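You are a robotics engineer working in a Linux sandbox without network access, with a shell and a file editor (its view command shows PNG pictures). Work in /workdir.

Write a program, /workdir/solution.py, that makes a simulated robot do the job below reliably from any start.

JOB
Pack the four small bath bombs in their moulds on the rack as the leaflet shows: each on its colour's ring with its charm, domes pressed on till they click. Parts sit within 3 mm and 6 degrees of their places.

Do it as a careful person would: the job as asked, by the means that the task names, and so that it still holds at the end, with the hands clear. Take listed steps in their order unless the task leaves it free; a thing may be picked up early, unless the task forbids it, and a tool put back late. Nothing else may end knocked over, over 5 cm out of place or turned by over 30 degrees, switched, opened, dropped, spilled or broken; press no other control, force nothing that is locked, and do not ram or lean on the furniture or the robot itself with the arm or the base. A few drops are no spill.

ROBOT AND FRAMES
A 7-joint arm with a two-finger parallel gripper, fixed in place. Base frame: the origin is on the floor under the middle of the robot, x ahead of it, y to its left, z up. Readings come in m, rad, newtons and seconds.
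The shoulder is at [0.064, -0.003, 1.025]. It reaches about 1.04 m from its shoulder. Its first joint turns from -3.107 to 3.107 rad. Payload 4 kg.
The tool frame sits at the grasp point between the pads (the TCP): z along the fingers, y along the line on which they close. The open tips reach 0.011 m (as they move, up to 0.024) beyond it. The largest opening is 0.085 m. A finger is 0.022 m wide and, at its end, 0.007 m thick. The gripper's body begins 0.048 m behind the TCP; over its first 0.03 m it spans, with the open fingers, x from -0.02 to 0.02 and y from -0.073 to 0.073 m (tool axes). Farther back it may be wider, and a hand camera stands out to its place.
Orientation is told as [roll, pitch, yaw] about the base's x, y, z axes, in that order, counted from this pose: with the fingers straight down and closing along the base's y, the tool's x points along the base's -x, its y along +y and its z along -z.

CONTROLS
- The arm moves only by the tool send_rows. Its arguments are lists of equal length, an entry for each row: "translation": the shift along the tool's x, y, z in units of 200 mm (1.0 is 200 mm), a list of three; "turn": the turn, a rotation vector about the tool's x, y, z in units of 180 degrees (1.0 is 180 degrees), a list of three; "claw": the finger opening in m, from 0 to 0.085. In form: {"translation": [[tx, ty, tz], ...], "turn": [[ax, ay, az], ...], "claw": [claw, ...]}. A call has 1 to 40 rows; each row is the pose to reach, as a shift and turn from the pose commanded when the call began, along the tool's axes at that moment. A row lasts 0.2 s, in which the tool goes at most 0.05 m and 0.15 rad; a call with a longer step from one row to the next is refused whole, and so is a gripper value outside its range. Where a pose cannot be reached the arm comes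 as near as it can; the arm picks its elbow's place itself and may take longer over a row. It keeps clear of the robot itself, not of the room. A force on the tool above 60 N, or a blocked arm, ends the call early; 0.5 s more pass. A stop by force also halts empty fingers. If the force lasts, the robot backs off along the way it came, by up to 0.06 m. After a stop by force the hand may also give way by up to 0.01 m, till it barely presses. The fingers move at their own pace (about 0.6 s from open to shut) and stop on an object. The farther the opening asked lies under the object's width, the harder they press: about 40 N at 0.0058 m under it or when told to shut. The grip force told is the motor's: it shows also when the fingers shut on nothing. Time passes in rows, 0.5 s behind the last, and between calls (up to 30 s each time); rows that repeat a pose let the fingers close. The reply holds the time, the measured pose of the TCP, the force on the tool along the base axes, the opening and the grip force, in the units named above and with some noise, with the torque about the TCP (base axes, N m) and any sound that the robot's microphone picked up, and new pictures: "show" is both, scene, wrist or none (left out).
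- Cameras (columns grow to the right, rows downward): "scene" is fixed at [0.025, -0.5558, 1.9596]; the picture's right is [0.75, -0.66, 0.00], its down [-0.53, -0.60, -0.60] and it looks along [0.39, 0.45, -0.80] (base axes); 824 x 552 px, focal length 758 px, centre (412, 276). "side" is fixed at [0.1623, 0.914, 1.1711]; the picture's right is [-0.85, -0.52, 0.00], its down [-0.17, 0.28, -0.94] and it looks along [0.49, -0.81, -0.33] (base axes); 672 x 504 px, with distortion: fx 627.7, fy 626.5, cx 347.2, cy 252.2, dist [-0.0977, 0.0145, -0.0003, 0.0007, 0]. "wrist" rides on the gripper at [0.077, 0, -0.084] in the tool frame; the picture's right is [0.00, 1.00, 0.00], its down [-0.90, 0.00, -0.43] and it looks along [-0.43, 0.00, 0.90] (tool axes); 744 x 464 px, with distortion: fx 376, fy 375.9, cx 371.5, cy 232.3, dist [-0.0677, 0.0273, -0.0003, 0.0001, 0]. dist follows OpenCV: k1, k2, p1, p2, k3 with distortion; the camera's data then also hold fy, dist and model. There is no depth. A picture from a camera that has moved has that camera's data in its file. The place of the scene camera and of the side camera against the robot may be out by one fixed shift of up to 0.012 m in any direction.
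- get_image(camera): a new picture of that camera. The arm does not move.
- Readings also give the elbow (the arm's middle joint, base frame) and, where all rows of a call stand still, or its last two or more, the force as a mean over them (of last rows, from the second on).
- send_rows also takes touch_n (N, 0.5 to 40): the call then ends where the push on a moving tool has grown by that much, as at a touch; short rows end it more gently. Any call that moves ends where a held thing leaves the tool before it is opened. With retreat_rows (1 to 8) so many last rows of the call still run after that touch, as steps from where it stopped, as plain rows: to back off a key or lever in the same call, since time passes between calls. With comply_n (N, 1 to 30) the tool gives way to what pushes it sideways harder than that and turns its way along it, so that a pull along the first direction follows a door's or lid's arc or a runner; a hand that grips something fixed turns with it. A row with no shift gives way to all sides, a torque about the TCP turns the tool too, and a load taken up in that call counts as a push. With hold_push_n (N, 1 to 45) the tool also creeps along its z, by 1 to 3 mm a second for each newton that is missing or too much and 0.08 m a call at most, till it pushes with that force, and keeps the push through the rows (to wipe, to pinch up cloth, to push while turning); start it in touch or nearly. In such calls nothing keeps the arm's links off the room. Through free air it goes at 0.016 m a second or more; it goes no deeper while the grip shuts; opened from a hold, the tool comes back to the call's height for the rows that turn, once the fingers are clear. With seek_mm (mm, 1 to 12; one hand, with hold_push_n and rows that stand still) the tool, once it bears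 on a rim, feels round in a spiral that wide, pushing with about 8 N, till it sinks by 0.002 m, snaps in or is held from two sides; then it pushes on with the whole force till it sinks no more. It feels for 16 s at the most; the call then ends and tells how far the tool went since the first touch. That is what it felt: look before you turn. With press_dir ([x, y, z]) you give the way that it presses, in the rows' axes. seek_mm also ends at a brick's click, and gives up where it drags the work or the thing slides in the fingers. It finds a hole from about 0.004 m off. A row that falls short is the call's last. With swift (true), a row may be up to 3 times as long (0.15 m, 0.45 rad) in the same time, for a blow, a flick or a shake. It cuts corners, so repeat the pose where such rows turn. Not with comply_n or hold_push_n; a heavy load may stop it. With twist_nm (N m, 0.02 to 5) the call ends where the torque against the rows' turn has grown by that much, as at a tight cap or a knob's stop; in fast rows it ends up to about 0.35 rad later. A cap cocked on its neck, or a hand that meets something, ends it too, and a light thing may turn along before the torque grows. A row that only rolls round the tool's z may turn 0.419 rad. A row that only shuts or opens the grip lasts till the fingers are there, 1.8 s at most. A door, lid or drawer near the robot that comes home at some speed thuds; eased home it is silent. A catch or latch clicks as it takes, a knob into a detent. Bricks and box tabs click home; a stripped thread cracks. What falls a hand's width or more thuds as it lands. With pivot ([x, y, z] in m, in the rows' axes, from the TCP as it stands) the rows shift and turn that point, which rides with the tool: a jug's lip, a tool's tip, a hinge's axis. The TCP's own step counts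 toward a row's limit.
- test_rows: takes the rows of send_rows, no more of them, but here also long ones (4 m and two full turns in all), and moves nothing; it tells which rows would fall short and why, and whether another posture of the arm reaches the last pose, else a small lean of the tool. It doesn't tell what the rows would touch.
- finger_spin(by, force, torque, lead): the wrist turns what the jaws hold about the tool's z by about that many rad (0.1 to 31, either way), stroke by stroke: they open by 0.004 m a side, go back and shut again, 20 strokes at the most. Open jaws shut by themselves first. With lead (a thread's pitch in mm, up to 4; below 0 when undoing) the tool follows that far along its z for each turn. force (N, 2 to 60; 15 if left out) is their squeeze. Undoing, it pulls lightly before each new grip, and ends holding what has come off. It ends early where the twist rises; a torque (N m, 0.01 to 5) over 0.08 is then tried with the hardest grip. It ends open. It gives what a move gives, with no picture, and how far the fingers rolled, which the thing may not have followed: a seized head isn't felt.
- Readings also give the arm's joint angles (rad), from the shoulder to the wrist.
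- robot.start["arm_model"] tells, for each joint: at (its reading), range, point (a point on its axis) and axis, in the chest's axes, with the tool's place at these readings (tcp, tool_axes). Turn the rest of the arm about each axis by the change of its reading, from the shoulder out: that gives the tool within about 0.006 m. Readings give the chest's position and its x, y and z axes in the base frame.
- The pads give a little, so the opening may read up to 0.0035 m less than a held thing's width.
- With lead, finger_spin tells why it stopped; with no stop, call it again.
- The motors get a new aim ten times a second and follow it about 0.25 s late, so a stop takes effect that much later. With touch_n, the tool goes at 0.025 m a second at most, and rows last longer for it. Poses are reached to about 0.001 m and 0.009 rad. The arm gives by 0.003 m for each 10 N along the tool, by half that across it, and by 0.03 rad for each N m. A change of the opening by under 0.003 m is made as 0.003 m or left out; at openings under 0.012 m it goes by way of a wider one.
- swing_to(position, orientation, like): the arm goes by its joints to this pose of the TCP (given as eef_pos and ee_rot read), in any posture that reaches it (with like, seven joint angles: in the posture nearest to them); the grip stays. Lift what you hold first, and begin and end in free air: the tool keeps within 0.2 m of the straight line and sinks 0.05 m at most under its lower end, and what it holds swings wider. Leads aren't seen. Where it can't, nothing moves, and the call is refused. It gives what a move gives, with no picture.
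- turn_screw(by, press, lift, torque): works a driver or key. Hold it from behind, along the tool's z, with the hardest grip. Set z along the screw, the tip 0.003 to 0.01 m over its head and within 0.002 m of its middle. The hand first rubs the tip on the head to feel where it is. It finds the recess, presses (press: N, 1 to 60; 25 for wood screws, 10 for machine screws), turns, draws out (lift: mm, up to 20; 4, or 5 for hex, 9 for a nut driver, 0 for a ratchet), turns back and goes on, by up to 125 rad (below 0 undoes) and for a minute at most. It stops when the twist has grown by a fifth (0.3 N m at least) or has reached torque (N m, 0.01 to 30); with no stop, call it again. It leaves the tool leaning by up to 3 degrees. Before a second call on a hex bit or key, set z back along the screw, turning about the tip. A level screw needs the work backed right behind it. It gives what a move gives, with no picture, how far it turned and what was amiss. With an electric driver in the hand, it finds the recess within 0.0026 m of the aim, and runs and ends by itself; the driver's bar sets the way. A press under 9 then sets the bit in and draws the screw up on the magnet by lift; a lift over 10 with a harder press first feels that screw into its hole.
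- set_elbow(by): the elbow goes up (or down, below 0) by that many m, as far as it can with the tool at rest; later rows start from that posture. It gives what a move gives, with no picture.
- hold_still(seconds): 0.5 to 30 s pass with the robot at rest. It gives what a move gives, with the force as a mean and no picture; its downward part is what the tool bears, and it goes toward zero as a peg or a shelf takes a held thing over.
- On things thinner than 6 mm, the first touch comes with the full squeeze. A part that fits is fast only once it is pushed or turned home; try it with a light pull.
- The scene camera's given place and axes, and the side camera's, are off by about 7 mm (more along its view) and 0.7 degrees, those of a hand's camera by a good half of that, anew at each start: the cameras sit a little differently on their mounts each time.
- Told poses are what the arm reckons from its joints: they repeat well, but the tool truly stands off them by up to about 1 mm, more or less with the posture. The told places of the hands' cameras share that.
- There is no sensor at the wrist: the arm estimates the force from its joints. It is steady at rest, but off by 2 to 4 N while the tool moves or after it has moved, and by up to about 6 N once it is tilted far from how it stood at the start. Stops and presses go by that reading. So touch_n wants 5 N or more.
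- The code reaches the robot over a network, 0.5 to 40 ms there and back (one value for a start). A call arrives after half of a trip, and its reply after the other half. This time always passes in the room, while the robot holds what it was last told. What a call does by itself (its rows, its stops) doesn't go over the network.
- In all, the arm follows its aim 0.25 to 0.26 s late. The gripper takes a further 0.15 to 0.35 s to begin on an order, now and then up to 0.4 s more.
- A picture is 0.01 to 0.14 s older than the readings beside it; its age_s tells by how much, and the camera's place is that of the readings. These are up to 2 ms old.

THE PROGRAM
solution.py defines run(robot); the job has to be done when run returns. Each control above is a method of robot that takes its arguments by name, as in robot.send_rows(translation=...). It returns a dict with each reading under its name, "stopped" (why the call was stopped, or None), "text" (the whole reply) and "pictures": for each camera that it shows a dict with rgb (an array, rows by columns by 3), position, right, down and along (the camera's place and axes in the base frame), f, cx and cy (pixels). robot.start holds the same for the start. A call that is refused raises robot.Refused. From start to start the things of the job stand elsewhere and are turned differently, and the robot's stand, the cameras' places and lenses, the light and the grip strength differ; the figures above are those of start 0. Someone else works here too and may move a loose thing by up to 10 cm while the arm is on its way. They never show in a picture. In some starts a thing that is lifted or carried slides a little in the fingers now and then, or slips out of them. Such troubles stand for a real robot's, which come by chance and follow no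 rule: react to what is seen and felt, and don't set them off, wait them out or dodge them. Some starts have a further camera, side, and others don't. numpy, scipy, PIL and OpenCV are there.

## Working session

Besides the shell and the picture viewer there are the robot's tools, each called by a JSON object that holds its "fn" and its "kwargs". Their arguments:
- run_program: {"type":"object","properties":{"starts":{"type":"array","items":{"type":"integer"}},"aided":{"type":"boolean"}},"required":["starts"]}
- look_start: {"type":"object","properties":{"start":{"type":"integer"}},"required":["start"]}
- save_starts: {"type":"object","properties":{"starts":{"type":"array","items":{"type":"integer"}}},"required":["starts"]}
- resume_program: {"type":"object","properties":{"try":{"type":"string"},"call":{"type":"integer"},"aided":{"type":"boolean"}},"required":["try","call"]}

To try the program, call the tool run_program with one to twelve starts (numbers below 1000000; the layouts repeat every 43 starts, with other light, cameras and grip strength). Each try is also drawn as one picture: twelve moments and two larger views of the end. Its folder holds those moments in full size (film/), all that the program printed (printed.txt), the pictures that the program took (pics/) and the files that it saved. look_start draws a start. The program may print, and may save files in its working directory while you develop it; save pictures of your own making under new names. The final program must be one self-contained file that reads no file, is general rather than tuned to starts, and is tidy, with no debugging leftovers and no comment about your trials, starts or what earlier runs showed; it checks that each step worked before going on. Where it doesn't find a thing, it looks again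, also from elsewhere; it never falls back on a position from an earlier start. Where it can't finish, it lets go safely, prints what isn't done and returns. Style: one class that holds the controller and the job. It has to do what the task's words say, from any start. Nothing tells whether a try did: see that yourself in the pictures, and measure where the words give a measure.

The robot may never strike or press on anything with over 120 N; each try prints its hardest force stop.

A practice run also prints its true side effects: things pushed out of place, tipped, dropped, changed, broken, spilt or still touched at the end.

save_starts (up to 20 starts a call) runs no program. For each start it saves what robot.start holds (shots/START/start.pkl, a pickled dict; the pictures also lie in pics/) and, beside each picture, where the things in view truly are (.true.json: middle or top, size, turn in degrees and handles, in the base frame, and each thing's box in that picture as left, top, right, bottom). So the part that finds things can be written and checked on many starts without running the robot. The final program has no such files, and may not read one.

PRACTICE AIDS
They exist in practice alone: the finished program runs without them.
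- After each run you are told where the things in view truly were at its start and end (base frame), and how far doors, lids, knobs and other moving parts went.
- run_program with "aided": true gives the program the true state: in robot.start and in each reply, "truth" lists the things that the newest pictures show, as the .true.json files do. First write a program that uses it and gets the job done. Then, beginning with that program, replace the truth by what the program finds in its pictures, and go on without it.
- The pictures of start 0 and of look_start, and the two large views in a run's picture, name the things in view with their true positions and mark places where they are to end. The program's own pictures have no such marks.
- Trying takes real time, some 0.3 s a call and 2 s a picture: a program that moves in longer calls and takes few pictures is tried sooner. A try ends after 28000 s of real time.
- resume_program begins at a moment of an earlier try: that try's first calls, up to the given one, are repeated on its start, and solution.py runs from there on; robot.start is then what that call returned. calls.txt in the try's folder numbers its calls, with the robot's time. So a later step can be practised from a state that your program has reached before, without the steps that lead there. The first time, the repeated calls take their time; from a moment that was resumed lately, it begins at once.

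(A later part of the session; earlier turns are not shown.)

```bash
cd /workdir && cat >> tmp/ends.txt <<'EOF'
217 728 -5 180|771 37 772 -49 686 38 686 -48|771 -49 686 -49 771 37 686 38|771 -48 -179 687 -48 179 770 38 36 687 37 180|771 37 797 772 -49 797 686 38 797
220 605 50 -90|648 6 649 93 562 6 563 93|648 93 649 7 563 93 563 6|649 93 -90 649 7 -150 565 92 -89 563 7 -90|648 6 797 649 93 797 562 6 797
228 604 -94 -90|647 -51 647 -138 561 -51 561 -138|647 -52 646 -138 561 -51 561 -137|647 -52 -90 646 -138 -87 560 -50 54 561 -138 -91|647 -51 797 647 -138 797 561 -51 797
230 667 -3 -94|714 37 708 -49 628 43 622 -44|714 36 709 -50 628 42 623 -43|714 37 -94 709 -49 -34 628 43 51 622 -43 -95|714 37 797 708 -49 797 628 43 797
233 642 -53 -91|687 -11 685 -97 601 -9 599 -95|686 -10 684 -96 600 -9 599 -95|685 -11 -90 684 -96 -94 601 -9 -18 599 -95 -86|687 -11 797 685 -97 797 601 -9 797
234 668 -98 -94|715 -58 708 -145 629 -52 623 -138|716 -59 708 -145 628 -52 624 -138|716 -59 -95 708 -145 -155 630 -52 -94 624 -138 -96|715 -58 797 708 -145 797 629 -52 797
236 667 -52 -89|712 -94 710 -8 625 -96 624 -10|709 -8 711 -94 624 -9 625 -96|708 -8 -91 712 -94 -28 625 -8 -18 625 -96 -90|712 -94 797 710 -8 797 625 -96 797
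241 705 0 -90|749 -43 748 43 663 -43 662 43|749 43 749 -43 663 43 663 -44|749 43 -89 748 -43 -150 663 44 -18 663 -43 -89|749 -43 797 748 43 797 663 -43 797
EOF
python -m tmp.judge < tmp/ends.txt; echo; head -30 runs/031_start220/calls.txt | cut -c1-220; ls runs/031_start220/pics | tail -5
```

```text
200 OK  cup 1.0 ball 1.4 dome 1.0 charms [2.  1.  1.7 1.4] (star box middle 2.2) turn [ 0. -1. -2.  1.]
201 OK  cup 1.0 ball 1.4 dome 1.0 charms [1.4 1.  1.8 1. ] (star box middle 2.8) turn [ 1.  1.  0. -1.]
202 OK  cup 1.0 ball 2.0 dome 1.0 charms [2.2 2.  1.7 1. ] (star box middle 2.2) turn [0. 0. 1. 1.]
203 OK  cup 1.4 ball 2.1 dome 1.4 charms [2.3 1.6 0.6 0.9] (star box middle 1.4) turn [-1. -1.  0.  1.]
204 OK  cup 1.1 ball 1.9 dome 1.1 charms [0.4 1.3 1.7 0.4] (star box middle 1.1) turn [0. 0. 0. 3.]
205 OK  cup 1.0 ball 2.0 dome 1.0 charms [2.  1.  1.6 1. ] (star box middle 2.0) turn [-1.  0. -1. -2.]
217 OK  cup 1.4 ball 1.4 dome 1.4 charms [0.  2.  1.  2.2] (star box middle 1.0) turn [ 1. -1.  0.  0.]
220 OK  cup 1.0 ball 1.4 dome 1.0 charms [1.  1.  2.1 1. ] (star box middle 3.2) turn [0. 0. 1. 0.]
228 OK  cup 1.0 ball 1.4 dome 1.0 charms [1.  1.4 0.3 1. ] (star box middle 1.4) turn [ 0.  3.  0. -1.]
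230 OK  cup 1.4 ball 2.4 dome 1.1 charms [1.1 2.1 1.9 0.9] (star box middle 0.9) turn [ 0.  0.  1. -1.]
233 OK  cup 1.3 ball 0.8 dome 1.3 charms [0.8 0.8 1.2 0.8] (star box middle 1.3) turn [ 1. -3.  1.  5.]
234 OK  cup 1.1 ball 2.3 dome 1.1 charms [2.3 1.1 0.7 1.9] (star box middle 1.9) turn [-1. -1.  0. -2.]
236 OK  cup 1.3 ball 1.1 dome 1.3 charms [1.3 1.3 1.5 0.4] (star box middle 2.5) turn [-2.  1. -1. -1.]
241 OK  cup 1.0 ball 1.4 dome 1.0 charms [1.  0.  0.6 1. ] (star box middle 1.4) turn [1. 0. 0. 1.]

1 1.8 s send_rows
2 2.9 s send_rows
3 6.2 s swing_to
4 8.2 s send_rows
5 8.9 s send_rows
6 13.1 s send_rows
7 13.8 s send_rows
8 16.9 s send_rows
9 17.6 s send_rows
10 20.8 s send_rows
11 21.6 s send_rows
12 25.2 s send_rows
13 25.9 s send_rows
14 29.4 s send_rows
15 30.1 s send_rows
16 33.4 s send_rows
17 34.1 s send_rows
18 38.0 s send_rows
19 38.7 s send_rows
20 41.5 s send_rows
21 42.3 s send_rows
22 47.6 s send_rows
23 48.3 s send_rows
24 49.9 s send_rows
25 52.5 s send_rows
26 54.9 s send_rows
27 59.2 s send_rows
28 60.0 s send_rows
29 62.6 s send_rows
30 63.3 s send_rows
610_wrist.png
614_wrist.json
614_wrist.png
620_wrist.json
620_wrist.png
```

View /workdir/runs/031_start220/film.png

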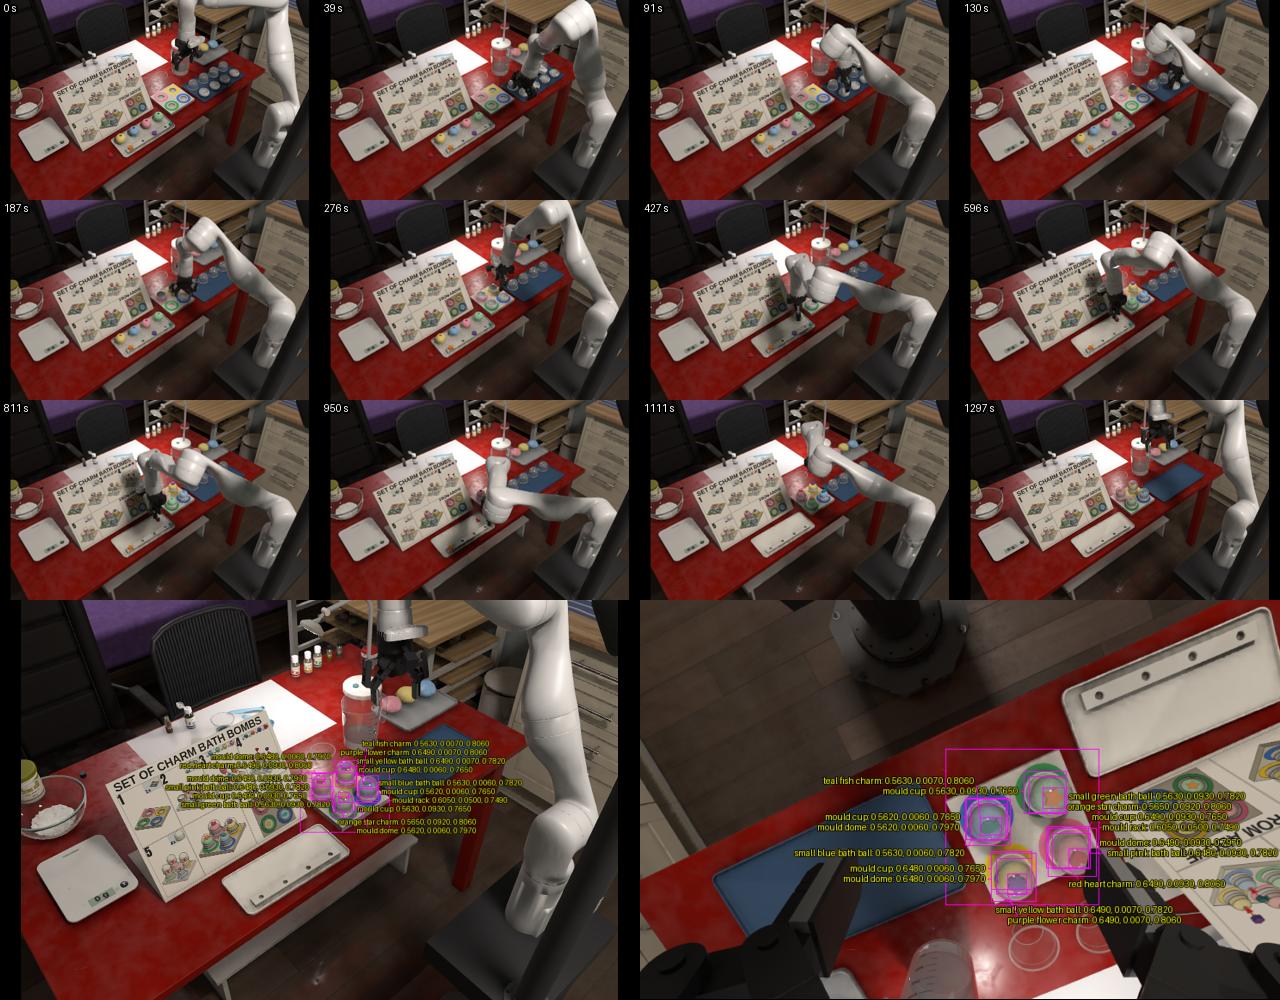

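```bash
cd /workdir && cp solution.py tmp/solution_v030.py && cp -r src tmp/src_v030 && cat tmp/dbg.py && cat tmp/mk.py && awk '{print $4,$5,$6,$7,$8}' runs/031_start233/calls.txt | sort | uniq -c
```

```text
# ---------------------------------------------------------------- practice only
import pickle, time, traceback
DROP, SEED, LAST, NEV = {}, 0, 'dome', 14
TRACE = []
#SETTINGS
STAGES = STAGES[:STAGES.index(LAST) + 1]


class Recorder:
    def __init__(s, robot):
        s.robot, s.start, s.Refused, s.log = robot, robot.start, robot.Refused, []
        s.keep('start', {}, robot.start)

    def keep(s, name, kw, r):
        r = dict(r)
        r['pictures'] = {k: {a: b for a, b in v.items() if a != 'rgb'} for k, v in (r.get('pictures') or {}).items()}
        s.log.append((name, kw, r))

    def __getattr__(s, name):
        def call(**kw):
            try:
                r = getattr(s.robot, name)(**kw)
            except s.Refused as e:
                s.log.append((name, kw, {'refused': str(e)})); print('!! REFUSED', name, e); raise
            s.keep(name, kw, r)
            return r
        return call


def mm(v): return str(np.round(np.asarray(v) * 1000, 1).tolist()).replace(' ', '')


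class Debug(BathBombPacker):
    truth, now, events = [], 0, []

    def say(s, *a, loud=False):
        line = f'{len(s.robot.log) - 1:3d} {s.now:5.0f} ' + ' '.join(map(str, a))
        TRACE.append(line)
        if loud: s.events.append(line)

    def absorb(s, r):
        super().absorb(r); s.now = r['time']
        if r.get('truth'): s.truth = r['truth']
        for l in r.get('text', '').splitlines():
            if l.startswith('heard'): s.say('    ', l, loud='snap' not in l)
        if s.stopped and 'as much as was asked' not in s.stopped: s.say('  ! stopped', s.stopped[:70], loud=True)

    def tr(s, name, p):
        T = [t for t in s.truth if all(w in t['name'].split() for w in name.split()) and 'large' not in t['name']]
        return min(T, key=lambda t: np.linalg.norm(t['centre'] - p)) if T else None

    def cmp(s, name, q):
        t = s.tr(name, q.p); o = f'{name} {mm(q.p)} t{tilt(q.R) / DEG:.1f}' + (f' y{heading(q.R) / DEG:.0f}' if name in SYMMETRY else '')
        return o + (f" | err {mm(q.p - t['centre'])} t{t['tilt']}" + (f" y{t['yaw']:.0f}" if name in SYMMETRY else '') if t else '')

    def survey(s):
        r = super().survey()
        if r: s.say('rack', mm(s.rack.p), round(heading(s.rack.R) / DEG, 1), 'table', mm(s.table), 'mount', mm(s.errors), 'white', s.white, 'leaflet', s.leaflet and mm(s.leaflet.p))
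        return r

    def travel(s, goal, *a, **k):
        s.carrying = s.held is not None; r = super().travel(goal, *a, **k); s.carrying = False
        if not r: s.say('  ! travel failed', mm(goal.p), mm(s.tool.p - goal.p), loud=not s.stopped)
        return r

    carrying, rng, drops = False, None, 0

    def command(s, control, **a):
        s.rng = s.rng or np.random.default_rng(int(np.abs(s.robot.start['eef_pos']).sum() * 1e6) + SEED)
        if s.carrying and s.held and len(a.get('claw', [])) > 6 and s.rng.random() < DROP.get(s.kind(s.held.part.name), 0):
            n = len(a['claw']); k = int(s.rng.integers(2, n - 2)) if s.rng.random() < .4 else int(s.rng.integers(n // 2, n - 2))
            for key in ('translation', 'turn', 'claw'): a[key] = a[key][:k + 3]
            a['claw'][k:] = [float(min(s.width + .012, .085))] * len(a['claw'][k:])
            super().command(control, **a); s.stopped = 'the held thing left the tool'; s.drops += 1
            s.say('  TEST DROP', s.held.part.name, mm(s.tool.p), s.cmp(s.held.part.name, pose(np.append(s.tool.p[:2], .77)))); return False
        return super().command(control, **a)

    def go_home(s):
        s.say('  home', loud=bool(s.rack) and len(s.packed) < 16); return super().go_home()

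    def fit_errors(s, shots, *a):
        r = super().fit_errors(shots, *a); s.say('  mount', len(shots), round(r[1], 2), mm(s.errors), loud=r[1] < .6); return r

    def holding(s):
        was = s.held; r = super().holding()
        if was and not r: s.say('  ! lost', was.part.name, mm(s.tool.p), loud=True)
        return r

    def feel(s, p, b):
        r = super().feel(p, b); s.say('  feel', r and mm(r), mm(s.tool.p + s.tip(0) * s.tool.R[:, 2] - placed(s.rack, p)), 'lean', round(tilt(s.tool.R @ FINGERS_DOWN) / DEG), s.force); return r

    def take_stock(s, m, *a):
        r = super().take_stock(m, *a); s.say('stock', mm(m), 'tray', s.tray and mm(s.tray.p), loud=len(s.packed) > 0)
        for q in s.parts:
            if np.linalg.norm((q.p - m)[:2]) < .3 and not s.is_packed(q): s.say('     ', s.cmp(q.name, q))
        return r

    def track_rack(s, shots):
        old = s.rack; r = super().track_rack(shots)
        if not r or np.linalg.norm(s.rack.p - old.p) > .0007: s.say('  rack', r, mm(s.rack.p - old.p), loud=not r or np.linalg.norm(s.rack.p - old.p) > .003 and len(s.packed) > 0)
        return r

    def fit_part(s, name, shots, guess, spread, search=False):
        s.last = f = super().fit_part(name, shots, guess, spread, search); s.nviews = len(shots)
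        return f

    def spot_fallen(s, kind, shots, middle):
        t = time.process_time(); s.last = r = super().spot_fallen(kind, shots, middle)
        s.say('  fallen', r and s.cmp(kind, r), s.qual(), f'cpu {time.process_time() - t:.1f}', loud=True); return r

    def qual(s):
        return ' '.join(f'{k}={float(v):.2f}' for k, v in vars(s.last).items() if k not in ('p','R','views')) + f" n{len(getattr(s.last, 'views', ''))}" if s.last else 'none'

    def inspect(s, part, *a, **k):
        r = super().inspect(part, *a, **k); s.say('  inspect', r, s.nviews, s.cmp(part.name, part), s.qual(), loud=not r); return r

    def misplacement(s, part, colour):
        m = super().misplacement(part, colour); seat = s.seat(part.name, colour)
        if m < 100 and np.linalg.norm(part.p - seat.p) < .02:
            s.say('  misplacement', part.name, round(m, 2), mm(part.p - seat.p), round(s.turn_between(part.name, seat.R, part.R) / DEG, 1), loud=m > .7)
        return m

    def plan(s, part, seat):
        t = time.process_time(); r = super().plan(part, seat)
        if r:
            g = joined(part, r.grasp); e = joined(r.target, r.grasp)
            s.say(f'  plan cost {r.cost:.1f} w {mm(r.width)} spare {mm(r.spare)} lean {tilt(g.R @ FINGERS_DOWN) / DEG:.0f}->{tilt(e.R @ FINGERS_DOWN) / DEG:.0f}',
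                  f'seated {r.target.seated} lift {mm(r.target.lift)} cpu {time.process_time() - t:.1f}', loud=not r.target.seated)
        else: s.say('  ! no plan', part.name, loud=True)
        return r

    def see_in_hand(s, shot):
        e = s.held.pose; super().see_in_hand(shot); r = s.held.pose; n = s.held.part.name
        s.say('  in hand', mm(r.p - e.p), round(s.turn_between(n, r.R, e.R) / DEG, 1), s.qual(), s.cmp(n, joined(s.tool, r)))

    def is_still_there(s, part):
        r = super().is_still_there(part); s.say('  at grasp', r, s.last and mm(s.last.p - part.p), s.qual(), s.cmp(part.name, part), loud=not r); return r

    def set_claw(s, o):
        super().set_claw(o); s.say('    claw', mm(o), mm(s.width), s.grip)

    def pick(s, part, plan, *a):
        r = super().pick(part, plan, *a)
        if not r: s.say('  ! pick failed', part.name, loud=True)
        return r

    def move(s, goal, *a, **k):
        r = super().move(goal, *a, **k)
        if k.get('touch_n') or s.force[2] > 8: s.say('    guarded', 'free' if r else 'TOUCH', mm(s.tool.p - goal.p), s.force)
        return r

    def set_down(s, target, *a):
        r = super().set_down(target, *a); s.say('  set down', r, mm(joined(s.tool, s.held.pose).p - target.p), loud=not r); return r

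    def press(s, d, seat):
        c = s.clicks; r = super().press(d, seat); s.say('  press', r, s.clicks - c, loud=s.clicks == c); return r

    def review(s, st):
        s.say('REVIEW', st); super().review(st)

    def bring(s, stage, colour):
        s.say('BRING', stage, colour); r = super().bring(stage, colour)
        if not r: s.say('!! FAILED', stage, colour, loud=True)
        return r


def run(robot):
    rec = Recorder(robot); b = Debug(rec)
    try:
        b.run()
    except Exception:
        print(traceback.format_exc()[-600:])
    print('EVENTS'); print('\n'.join(e[:110] for e in b.events[:NEV])); print('packed', len(b.packed), 'calls', len(rec.log), 'pics', sum(bool(r.get('pictures')) for _, _, r in rec.log), 'time', b.now)
    pickle.dump(rec.log, open('log.pkl', 'wb')); open('trace.txt', 'w').write('\n'.join(TRACE) + '\n')
import glob,sys
def source(): return ''.join(open(f).read().rstrip('\n')+'\n\n' for f in sorted(glob.glob('/workdir/src/[0-9]_*.py'))).rstrip('\n')+'\n'
if __name__=='__main__':
    s=source()
    if 'dbg' in sys.argv[1:]: s+=open('/workdir/tmp/dbg.py').read().replace('#SETTINGS','\n'.join(sys.argv[2:]))
    open('/workdir/solution.py','w').write(s); compile(s,'solution.py','exec'); print(len(s.splitlines()),'lines')
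    469 send_rows    
      2 swing_to    
```

```bash
cd /workdir && sed -n 416,760p solution.py
```

```text
    # ------------------------------------------------------------------ pictures

    def develop(self, picture):
        """Turn a wrist picture into a shot: the image, its camera, and where the fingers hide it."""
        u, _, vt = np.linalg.svd(np.array([picture["right"], picture["down"], picture["along"]]).T)
        shot = Record(raw=picture["rgb"], told=pose(picture["position"], u @ vt), twists=self.twists, maps={},
                      focal=np.array([picture["f"], picture.get("fy", picture["f"])]),
                      centre=np.array([picture["cx"], picture["cy"]]),
                      lens=np.array(picture.get("dist", np.zeros(5)), float))
        shot.eye = self.true_eye(shot, self.errors)
        along = shot.eye.R[:, 2]
        shot.middle = shot.eye.p + along * (self.table - shot.eye.p[2]) / min(along[2], -0.3)
        shot.free = np.zeros(shot.raw.shape[:2], np.float32)
        shot.free[4:-4, 4:-4] = 1
        half, tip = self.width / 2, self.tip(self.width)
        for side in (-1, 1):
            pad = combinations([-0.012, 0.012], [half - 0.001, half + 0.009], [tip + 0.001, tip - 0.05])
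            link = combinations([-0.02, 0.02], [half + 0.004, half + 0.02], [tip - 0.03, tip - 0.07])
            knuckle = combinations([-0.02, 0.02], [0.08], [-0.04, -0.06])
            for corners in (pad, np.vstack([link, knuckle])):
                pixels = self.project(shot, placed(self.tool, corners * [1, side, 1]))
                cv2.fillConvexPoly(shot.free, cv2.convexHull(pixels.round().astype(np.int32)), 0)
        return shot

    @staticmethod
    def true_eye(shot, errors):
        """The camera's pose, corrected for these errors of its mount and of the joints."""
        return joined(motion(errors[6:] @ shot.twists), joined(shot.told, motion(errors[:6])))

    @staticmethod
    def project(shot, points, eye=None):
        eye = eye or shot.eye
        local = (points - eye.p) @ eye.R
        flat = np.clip(local[..., :2] / np.maximum(local[..., 2:], 1e-3), -2, 2)
        r2 = (flat * flat).sum(-1, keepdims=True)
        return shot.centre + shot.focal * flat * (1 + r2 * (shot.lens[0] + r2 * shot.lens[1]))

    @staticmethod
    def rays(shot, pixels):
        flat = bent = (pixels - shot.centre) / shot.focal
        for _ in range(5):
            r2 = (flat * flat).sum(-1, keepdims=True)
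            flat = bent / (1 + r2 * (shot.lens[0] + r2 * shot.lens[1]))
        return unit(np.concatenate([flat, np.ones_like(r2)], -1)) @ shot.eye.R.T

    def feature(self, shot, name):
        """A map of the picture: a colour's likelihood, a ring's chroma, paleness, brightness or bright lines."""
        if name in shot.maps:
            return shot.maps[name]
        if name == "rgb":
            result = cv2.GaussianBlur(shot.raw / self.white.astype(np.float32), (0, 0), 0.9)
        elif name == "hsv":
            result = cv2.cvtColor(self.feature(shot, "rgb"), cv2.COLOR_RGB2HSV)
        elif name == "contrast":
            result = np.log(self.feature(shot, "rgb") + 0.1)
        elif name == "dark":
            result = -self.feature(shot, "contrast").mean(2)
        elif name == "pale":
            result = self.feature(shot, "contrast").min(2)
        elif name == "lines":
            tops = cv2.morphologyEx(self.feature(shot, "pale"), cv2.MORPH_TOPHAT, np.ones((7, 7)))
            result = cv2.GaussianBlur(ramp(tops, 0.03, 0.15), (0, 0), 1.0)
        elif name == "broad lines":
            result = cv2.GaussianBlur(cv2.dilate(self.feature(shot, "lines"), np.ones((5, 5))), (0, 0), 1.5)
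        elif name in RINGS:
            rgb = self.feature(shot, "rgb")
            pure = cv2.cvtColor(np.float32([[[COLOURS[name + " ring"][0] % 360, 1, 1]]]), cv2.COLOR_HSV2RGB)[0, 0]
            result = rgb @ unit(pure - pure.mean()) / (cv2.blur(rgb.max(2), (25, 25)) + 0.05)
        else:
            result = self.likeness(self.feature(shot, "hsv"), *COLOURS[name])
        shot.maps[name] = result.astype(np.float32)
        return shot.maps[name]

    @staticmethod
    def likeness(hsv, hue, tolerance, least, most):
        h, s, v = cv2.split(hsv)
        return (ramp(abs(wrap(h - hue, 360)), tolerance + 3, tolerance - 3) * ramp(v, 0.04, 0.1)
                * ramp(s, least - 0.07, least + 0.07) * ramp(s, most + 0.07, most - 0.07))

    def vote(self, shot, name, spots, points):
        """For a template of points put at each spot: the feature's mean there, and the share in view."""
        pixels = self.project(shot, spots[:, None] + points)
        free = sample(shot.free, pixels)
        return (sample(self.feature(shot, name), pixels) * free).sum(1) / (free.sum(1) + 1e-6), free.mean(1)

    def trace(self, shot, reach, loop, name, mark, shown=True):
        """Look across a closed curve, within reach pixels, for a feature's ridge, outward fall or any edge."""
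        pixels = self.project(shot, loop)
        along = np.roll(pixels, -1, 0) - np.roll(pixels, 1, 0)
        normal = unit(along[:, ::-1] * [1, -1])
        zoom = max(0.17 / np.linalg.norm(loop[0] - shot.eye.p), 1.0)
        normal *= zoom * np.sign((normal * (pixels - pixels.mean(0))).sum())
        offsets = np.arange(-reach - 3, reach + 3.1, 0.5)
        across = pixels[:, None] + offsets[:, None] * normal[:, None]
        profile = sample(self.feature(shot, name), across)
        if mark == "ridge":
            answer = 2.5 * (profile[:, 6:-6] - np.maximum(profile[:, :-12], profile[:, 12:]))
        elif mark == "fall":
            answer = profile[:, 3:-9] - profile[:, 9:-3]
        else:
            answer = np.linalg.norm(profile[:, 3:-9] - profile[:, 9:-3], axis=2)
        offsets = offsets[6:-6]
        best = offsets[(answer * (1 - 0.5 * (offsets / reach) ** 2)).argmax(1)]
        answer = answer * (abs(offsets - best[:, None]) <= 2.5)
        strength = answer.max(1)
        weight = np.maximum(answer - strength[:, None] / 2, 1e-9)
        shift = weight @ offsets / weight.sum(1)
        free = shown & (sample(shot.free, across).min(1) > 0.5)
        return Record(pixels=pixels + shift[:, None] * normal, normal=normal / zoom ** 2, free=free,
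                      strength=strength, found=free & (strength > 0.07))

    def fit_curves(self, shots, curves, spread, reaches, start=0.0, eye=lambda shot, x: shot.eye):
        """Fit a model's curves to the shots; curves(x, shot) lists (loop, feature, mark).

        Gives the change x of the model, and the share of the curves in view that the pictures bear out.
        """
        def misses(x):
            loops = [(shot, curve[0]) for shot in shots for curve in curves(x, shot)]
            return np.concatenate([((self.project(shot, loop, eye(shot, x)) - t.pixels) * t.normal).sum(1)[t.found]
                                   for (shot, loop), t in zip(loops, traces)])

        x = np.zeros(len(spread)) + start
        for reach in reaches:
            traces = [self.trace(Record(**{**vars(shot), "eye": eye(shot, x)}), reach, *curve)
                      for shot in shots for curve in curves(x, shot)]
            x = solve(lambda y: misses(y) / max(0.7, reach / 4), x, np.asarray(spread))
        free = np.concatenate([t.free for t in traces])
        return x, (abs(misses(x)) < 1.0).sum() / max(free.sum(), 0.4 * len(free))

    # ------------------------------------------------------------------ rack, tray and leaflet

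    def spot_rack(self, shot, heights):
        """Search a picture for the four rings lying level at one of these heights."""
        step, best = 4 * MM, Record(score=0.45, pose=None)
        for z in heights:
            span = np.arange(-0.3, 0.3, step)
            spots = combinations(shot.middle[0] + span, shot.middle[1] + span, [z])
            maps = {}
            for colour in RINGS:
                ring = self.vote(shot, colour + " ring", spots, circle(34 * MM, count=12))[0]
                beyond = self.vote(shot, colour + " ring", spots, circle(43 * MM, count=12))[0]
                maps[colour] = (ring - beyond).reshape(len(span), -1).astype(np.float32)
            for yaw in np.arange(0, 360, 3) * DEG:
                R, total = rot(UP * yaw), 0
                for colour, votes in maps.items():
                    dx, dy, _ = R @ RINGS[colour] / step
                    total = total + cv2.warpAffine(votes, np.array([[1, 0, -dy], [0, 1, -dx]]), votes.shape) / 4
                if total.max() > best.score:
                    best = Record(score=total.max(), pose=pose(spots[total.argmax()], R))
        return best.pose

    @staticmethod
    def ring_curves(rack, scale=1.0):
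        return [(placed(rack, (circle(RING_RADIUS) + at) * scale), colour, "fall") for colour, at in RINGS.items()]

    def fit_rack(self, shot, guess, height_spread=1e-6):
        x, support = self.fit_curves([shot], lambda x, _: self.ring_curves(nudged(guess, x)),
                                     [0.02, 0.02, height_spread, 1e-6, 1e-6, 0.2], (8, 4, 3))
        return nudged(guess, x), support

    def fit_errors(self, shots, rack, height_spread):
        """Find the errors of the camera's mount and of the joints from several pictures of the rings."""
        x, support = self.fit_curves(shots, lambda x, _: self.ring_curves(nudged(rack, x)),
                                     [0.02, 0.02, height_spread, 1e-5, 1e-5, 0.2] + ERROR_SPREAD, (16, 12, 8, 4, 3),
                                     np.append(np.zeros(6), self.errors), lambda shot, x: self.true_eye(shot, x[6:]))
        self.errors = x[6:]
        for shot in shots:
            shot.eye = self.true_eye(shot, self.errors)
        return nudged(rack, x), support

    def balance_white(self, shots, rack):
        """Take white from the bare spots of the rack's face, if possible from those that are not overexposed."""
        across, values = np.array([-78, -4, 4, 78]) * MM, []
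        for shot in shots:
            pixels = self.project(shot, placed(rack, combinations(across, across, [0])))
            values += list(sample(shot.raw, pixels)[sample(shot.free, pixels) > 0.5])
            shot.maps.clear()
        clear = [value for value in values if value.max() < 250]
        self.white = np.median(clear if len(clear) > 4 else values + [self.white], 0)

    @staticmethod
    def tray_outline(margin=0.0):
        edge = circle(1.0, count=160)[:, :2] * TRAY_HALF
        edge = edge / abs(edge / TRAY_HALF).max(1, keepdims=True)
        core = np.clip(edge, TRAY_CORNER - TRAY_HALF, TRAY_HALF - TRAY_CORNER)
        return np.c_[core + unit(edge - core) * (TRAY_CORNER + margin), np.zeros(len(edge))]

    def fit_tray(self, shot, guess):
        x, support = self.fit_curves(
            [shot], lambda x, _: [(placed(nudged(guess, x), self.tray_outline()), "pale", "fall")],
            [0.01, 0.01, 1e-5, 1e-5, 1e-5, 0.1], (10, 5, 3))
        return nudged(guess, x) if support > 0.4 else None

    def spot_tray(self, shot):
        """Search a picture for the white tray that holds the balls and charms."""
        spots = self.floor_spots(shot.middle, 0.2, 8 * MM, [self.table + TRAY_RIM])
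        inner, outer = self.tray_outline(-7 * MM)[::5], self.tray_outline(7 * MM)[::5]
        best = Record(score=0.5, pose=None)
        for yaw in np.arange(-30, 31, 3) * DEG:
            R = rot(UP * yaw)
            inside, share = self.vote(shot, "pale", spots, inner @ R.T)
            score = (inside - self.vote(shot, "pale", spots, outer @ R.T)[0]) * np.minimum(share / 0.8, 1)
            if score.max() > best.score:
                best = Record(score=score.max(), pose=pose(spots[score.argmax()], R))
        return best.pose and self.fit_tray(shot, best.pose)

    def spot_leaflet(self, shot):
        """Search a picture for the leaflet's panel of four rings; its z axis points out of the face."""
        R = rot(UP * -90 * DEG) @ rot([90 * DEG - LEAFLET_LEAN, 0, 0])
        spots = self.floor_spots(shot.middle, 0.35, 4 * MM, [self.table + PANEL_HEIGHT])
        score = 0
        for colour, at in RINGS.items():
            points = (circle(34 * MM, count=10) + at) * PANEL_SCALE @ R.T
            score = score + np.prod(self.vote(shot, colour + " ring", spots, points), 0) ** 0.5
        sight = spots - shot.eye.p
        score[self.on_rack(spots + sight * (self.rack.p[2] - spots[:, 2:]) / sight[:, 2:], 0.0)] = 0
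        for _ in range(5):
            guess = pose(spots[score.argmax()], R)
            x, support = self.fit_curves([shot], lambda x, _: self.ring_curves(nudged(guess, x), PANEL_SCALE),
                                         [0.02, 0.02, 1e-5, 1e-5, 1e-5, 0.2], (6, 4, 3))
            if support > 0.6:
                return nudged(guess, x)
            score[np.linalg.norm(spots - guess.p, axis=1) < 15 * MM] = 0
        return None

    def behind_leaflet(self, shot, spots):
        if self.leaflet is None:
            return np.zeros(len(spots), bool)
        eye, local = (shot.eye.p - self.leaflet.p) @ self.leaflet.R, (spots - self.leaflet.p) @ self.leaflet.R
        on_face = eye + (local - eye) * eye[2] / (eye[2] - local[:, 2:])
        return (local[:, 2] < 0) & (abs(on_face[:, :2] - LEAFLET_MIDDLE) < LEAFLET_HALF).all(1)

    @staticmethod
    def floor_spots(middle, radius, step, heights):
        span = np.arange(-radius, radius, step)
        spots = combinations(span, span, heights)
        return spots[np.hypot(spots[:, 0], spots[:, 1]) < radius] + middle * [1, 1, 0]

    # ------------------------------------------------------------------ the parts in pictures

    @staticmethod
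    def kind(name):
        return "charm" if name in SYMMETRY else name.split()[-1]

    def spot_parts(self, name, shots, middle, radius):
        """Places within radius of middle where the shots show a part of this name, the likeliest first."""
        kind = self.kind(name)
        if kind in RIMS:
            feature, step, least, heights = "lines", 2.5 * MM, 0.3, HALF_HEIGHT[kind] + np.array([0, 4, 11, 18]) * MM
            inner = circle(*RIMS[kind], 20)
            outer = inner[::2] * [0.8, 0.8, 1]
        elif kind == "ball":
            feature, step, least, heights = name, 5 * MM, 0.55, np.array([25, 42, 65]) * MM
            inner, outer = np.vstack([circle(8 * MM, 0, 6), circle(18 * MM, 0, 10)]), circle(36 * MM, 0, 12)
        else:
            feature, step, least, heights = name, 4 * MM, 0.4, np.array([8, 20, 35, 50, 66]) * MM
            inner, outer = circle(4 * MM, 3 * MM, 8), circle(22 * MM, 0, 10)
        spots = self.floor_spots(middle, radius, step, self.table + heights)
        spots = np.vstack([middle, spots[self.is_plausible(name, spots)]])
        total, views = 0, 0
        for shot in shots:
            inside, share = self.vote(shot, feature, spots, inner)
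            seen = (share > 0.7) & ~self.behind_leaflet(shot, spots)
            total, views = total + seen * (inside - 0.6 * self.vote(shot, feature, spots, outer)[0]), views + seen
        score = total / np.maximum(views, 1) * (1 - 0.25 / np.maximum(views, 1)) - 0.5 * (spots[:, 2] - self.table)
        places = []
        while score.max() > least and len(places) < 6:
            places.append(spots[score.argmax()])
            score[np.linalg.norm((spots - places[-1])[:, :2], axis=1) < 45 * MM] = 0
        return places

    def spot_fallen(self, kind, shots, middle):
        """A cup or dome near middle at any height and lean, as it may lie after a fall; None if the shots show none."""
        spots = self.floor_spots(middle, 0.08, 3 * MM, self.table + HALF_HEIGHT[kind] + np.arange(0, 72, 4) * MM)
        turns = rot(lean_to(self.directions(240)[:48]))
        scores = np.array([sum(np.sqrt(np.prod(self.vote(shot, "broad lines", spots, circle(*RIMS[kind], 16) @ R.T), 0))
                               for shot in shots) for R in turns])
        score, fits = scores.max(0) * self.is_plausible(kind, spots), []
        for _ in range(16):
            k = score.argmax()
            fits.append(self.fit_rim(kind, shots, pose(spots[k], turns[scores[:, k].argmax()]), LOOSE))
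            score[np.linalg.norm(spots - spots[k], axis=1) < 12 * MM] = 0
        fits = [fit for fit in fits
                if fit and fit.support > 0.7 and fit.agreement > 0.5 and self.is_plausible(kind, fit.p)]
        return max(fits, key=lambda fit: fit.agreement + fit.sure, default=None)

    def fit_part(self, name, shots, guess, spread, search=False):
        """The part's pose near a guess, or None if the shots don't show it there.

        spread says how far off the guess may be, in place and turn; with search, any turn is tried.
        """
        kind = self.kind(name)
        if kind in RIMS:
            return self.fit_rim(kind, shots, guess, spread)
        if kind == "ball":
            return self.fit_ball(name, shots, guess, spread)
        return self.fit_charm(name, shots, guess, spread, search)

    def fit_rim(self, kind, shots, guess, spread):
        """Cups and domes show as the bright line of their rim, a cup also by its darker inside.

        In a single shot the one can pass for the other, so it takes two shots to be sure.
        """
        def fit(views, start, reaches):
            x, share = self.fit_curves(views, lambda x, _: [
                (placed(leaned(start, x), loop), *mark) for loop, *mark in curves], spread, reaches)
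            return leaned(start, x), share

        curves = [(circle(*RIMS[kind], 72), "pale", "ridge")]
        if kind == "cup":
            curves.append((circle(*CUP_MOUTH, 72), "dark", "fall"))
        rim, agreement = fit(shots, guess, (7, 4, 3, 2))
        supports = sorted(fit([shot], rim, (2, 2))[1] for shot in shots
                          if sample(shot.free, self.project(shot, placed(rim, curves[0][0]))).mean() > 0.3)[-2:]
        if not supports or np.mean(supports) < 0.5:
            return None
        return Record(**vars(rim), support=np.mean(supports), agreement=agreement,
                      sure=len(supports) >= len(shots[:2]) and supports[0] > 0.55)

    @staticmethod
    def ball_outline(shot, ball):
        towards = shot.eye.p - ball.p
        sine = BALL_RADIUS / np.linalg.norm(towards)
        out = circle(np.sqrt(1 - sine ** 2), sine) @ rot(lean_to(unit(towards))).T
        return ball.p + out * np.interp(np.arcsin(out @ ball.R[:, 2]), *BALL_PROFILE)[:, None]

    def spot_hole(self, shots, centre):
        """The direction of a ball's hole, which shows as a dark disc in the shots, or None."""
        turns = rot(lean_to(self.directions(3000)))
        axes, total, views = turns[:, :, 2], 0, 0
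        for shot in shots:
            inner, outer = (self.project(shot, centre + circle(radius, BALL_RADIUS, 16) @ np.swapaxes(turns, 1, 2))
                            for radius in (HOLE_RADIUS - 1.2 * MM, HOLE_RADIUS + 1.2 * MM))
            dark = self.feature(shot, "dark")
            facing = (unit(shot.eye.p - centre - BALL_RADIUS * axes) * axes).sum(1)
            seen = (facing > 0.4) & (sample(shot.free, outer).min(1) > 0.5)
            total = total + seen * np.clip(sample(dark, inner) - sample(dark, outer), -0.1, 0.15).mean(1)
            views = views + seen
        score = total / np.maximum(views, 1)
        return axes[score.argmax()] if score.max() > 0.1 else None

    def fit_ball(self, name, shots, guess, spread):
        """A ball's place comes from its outline, its axis from its hole; a hole not seen is taken to face away."""
        def curves(x, shot):
            moved = leaned(ball, x)
```

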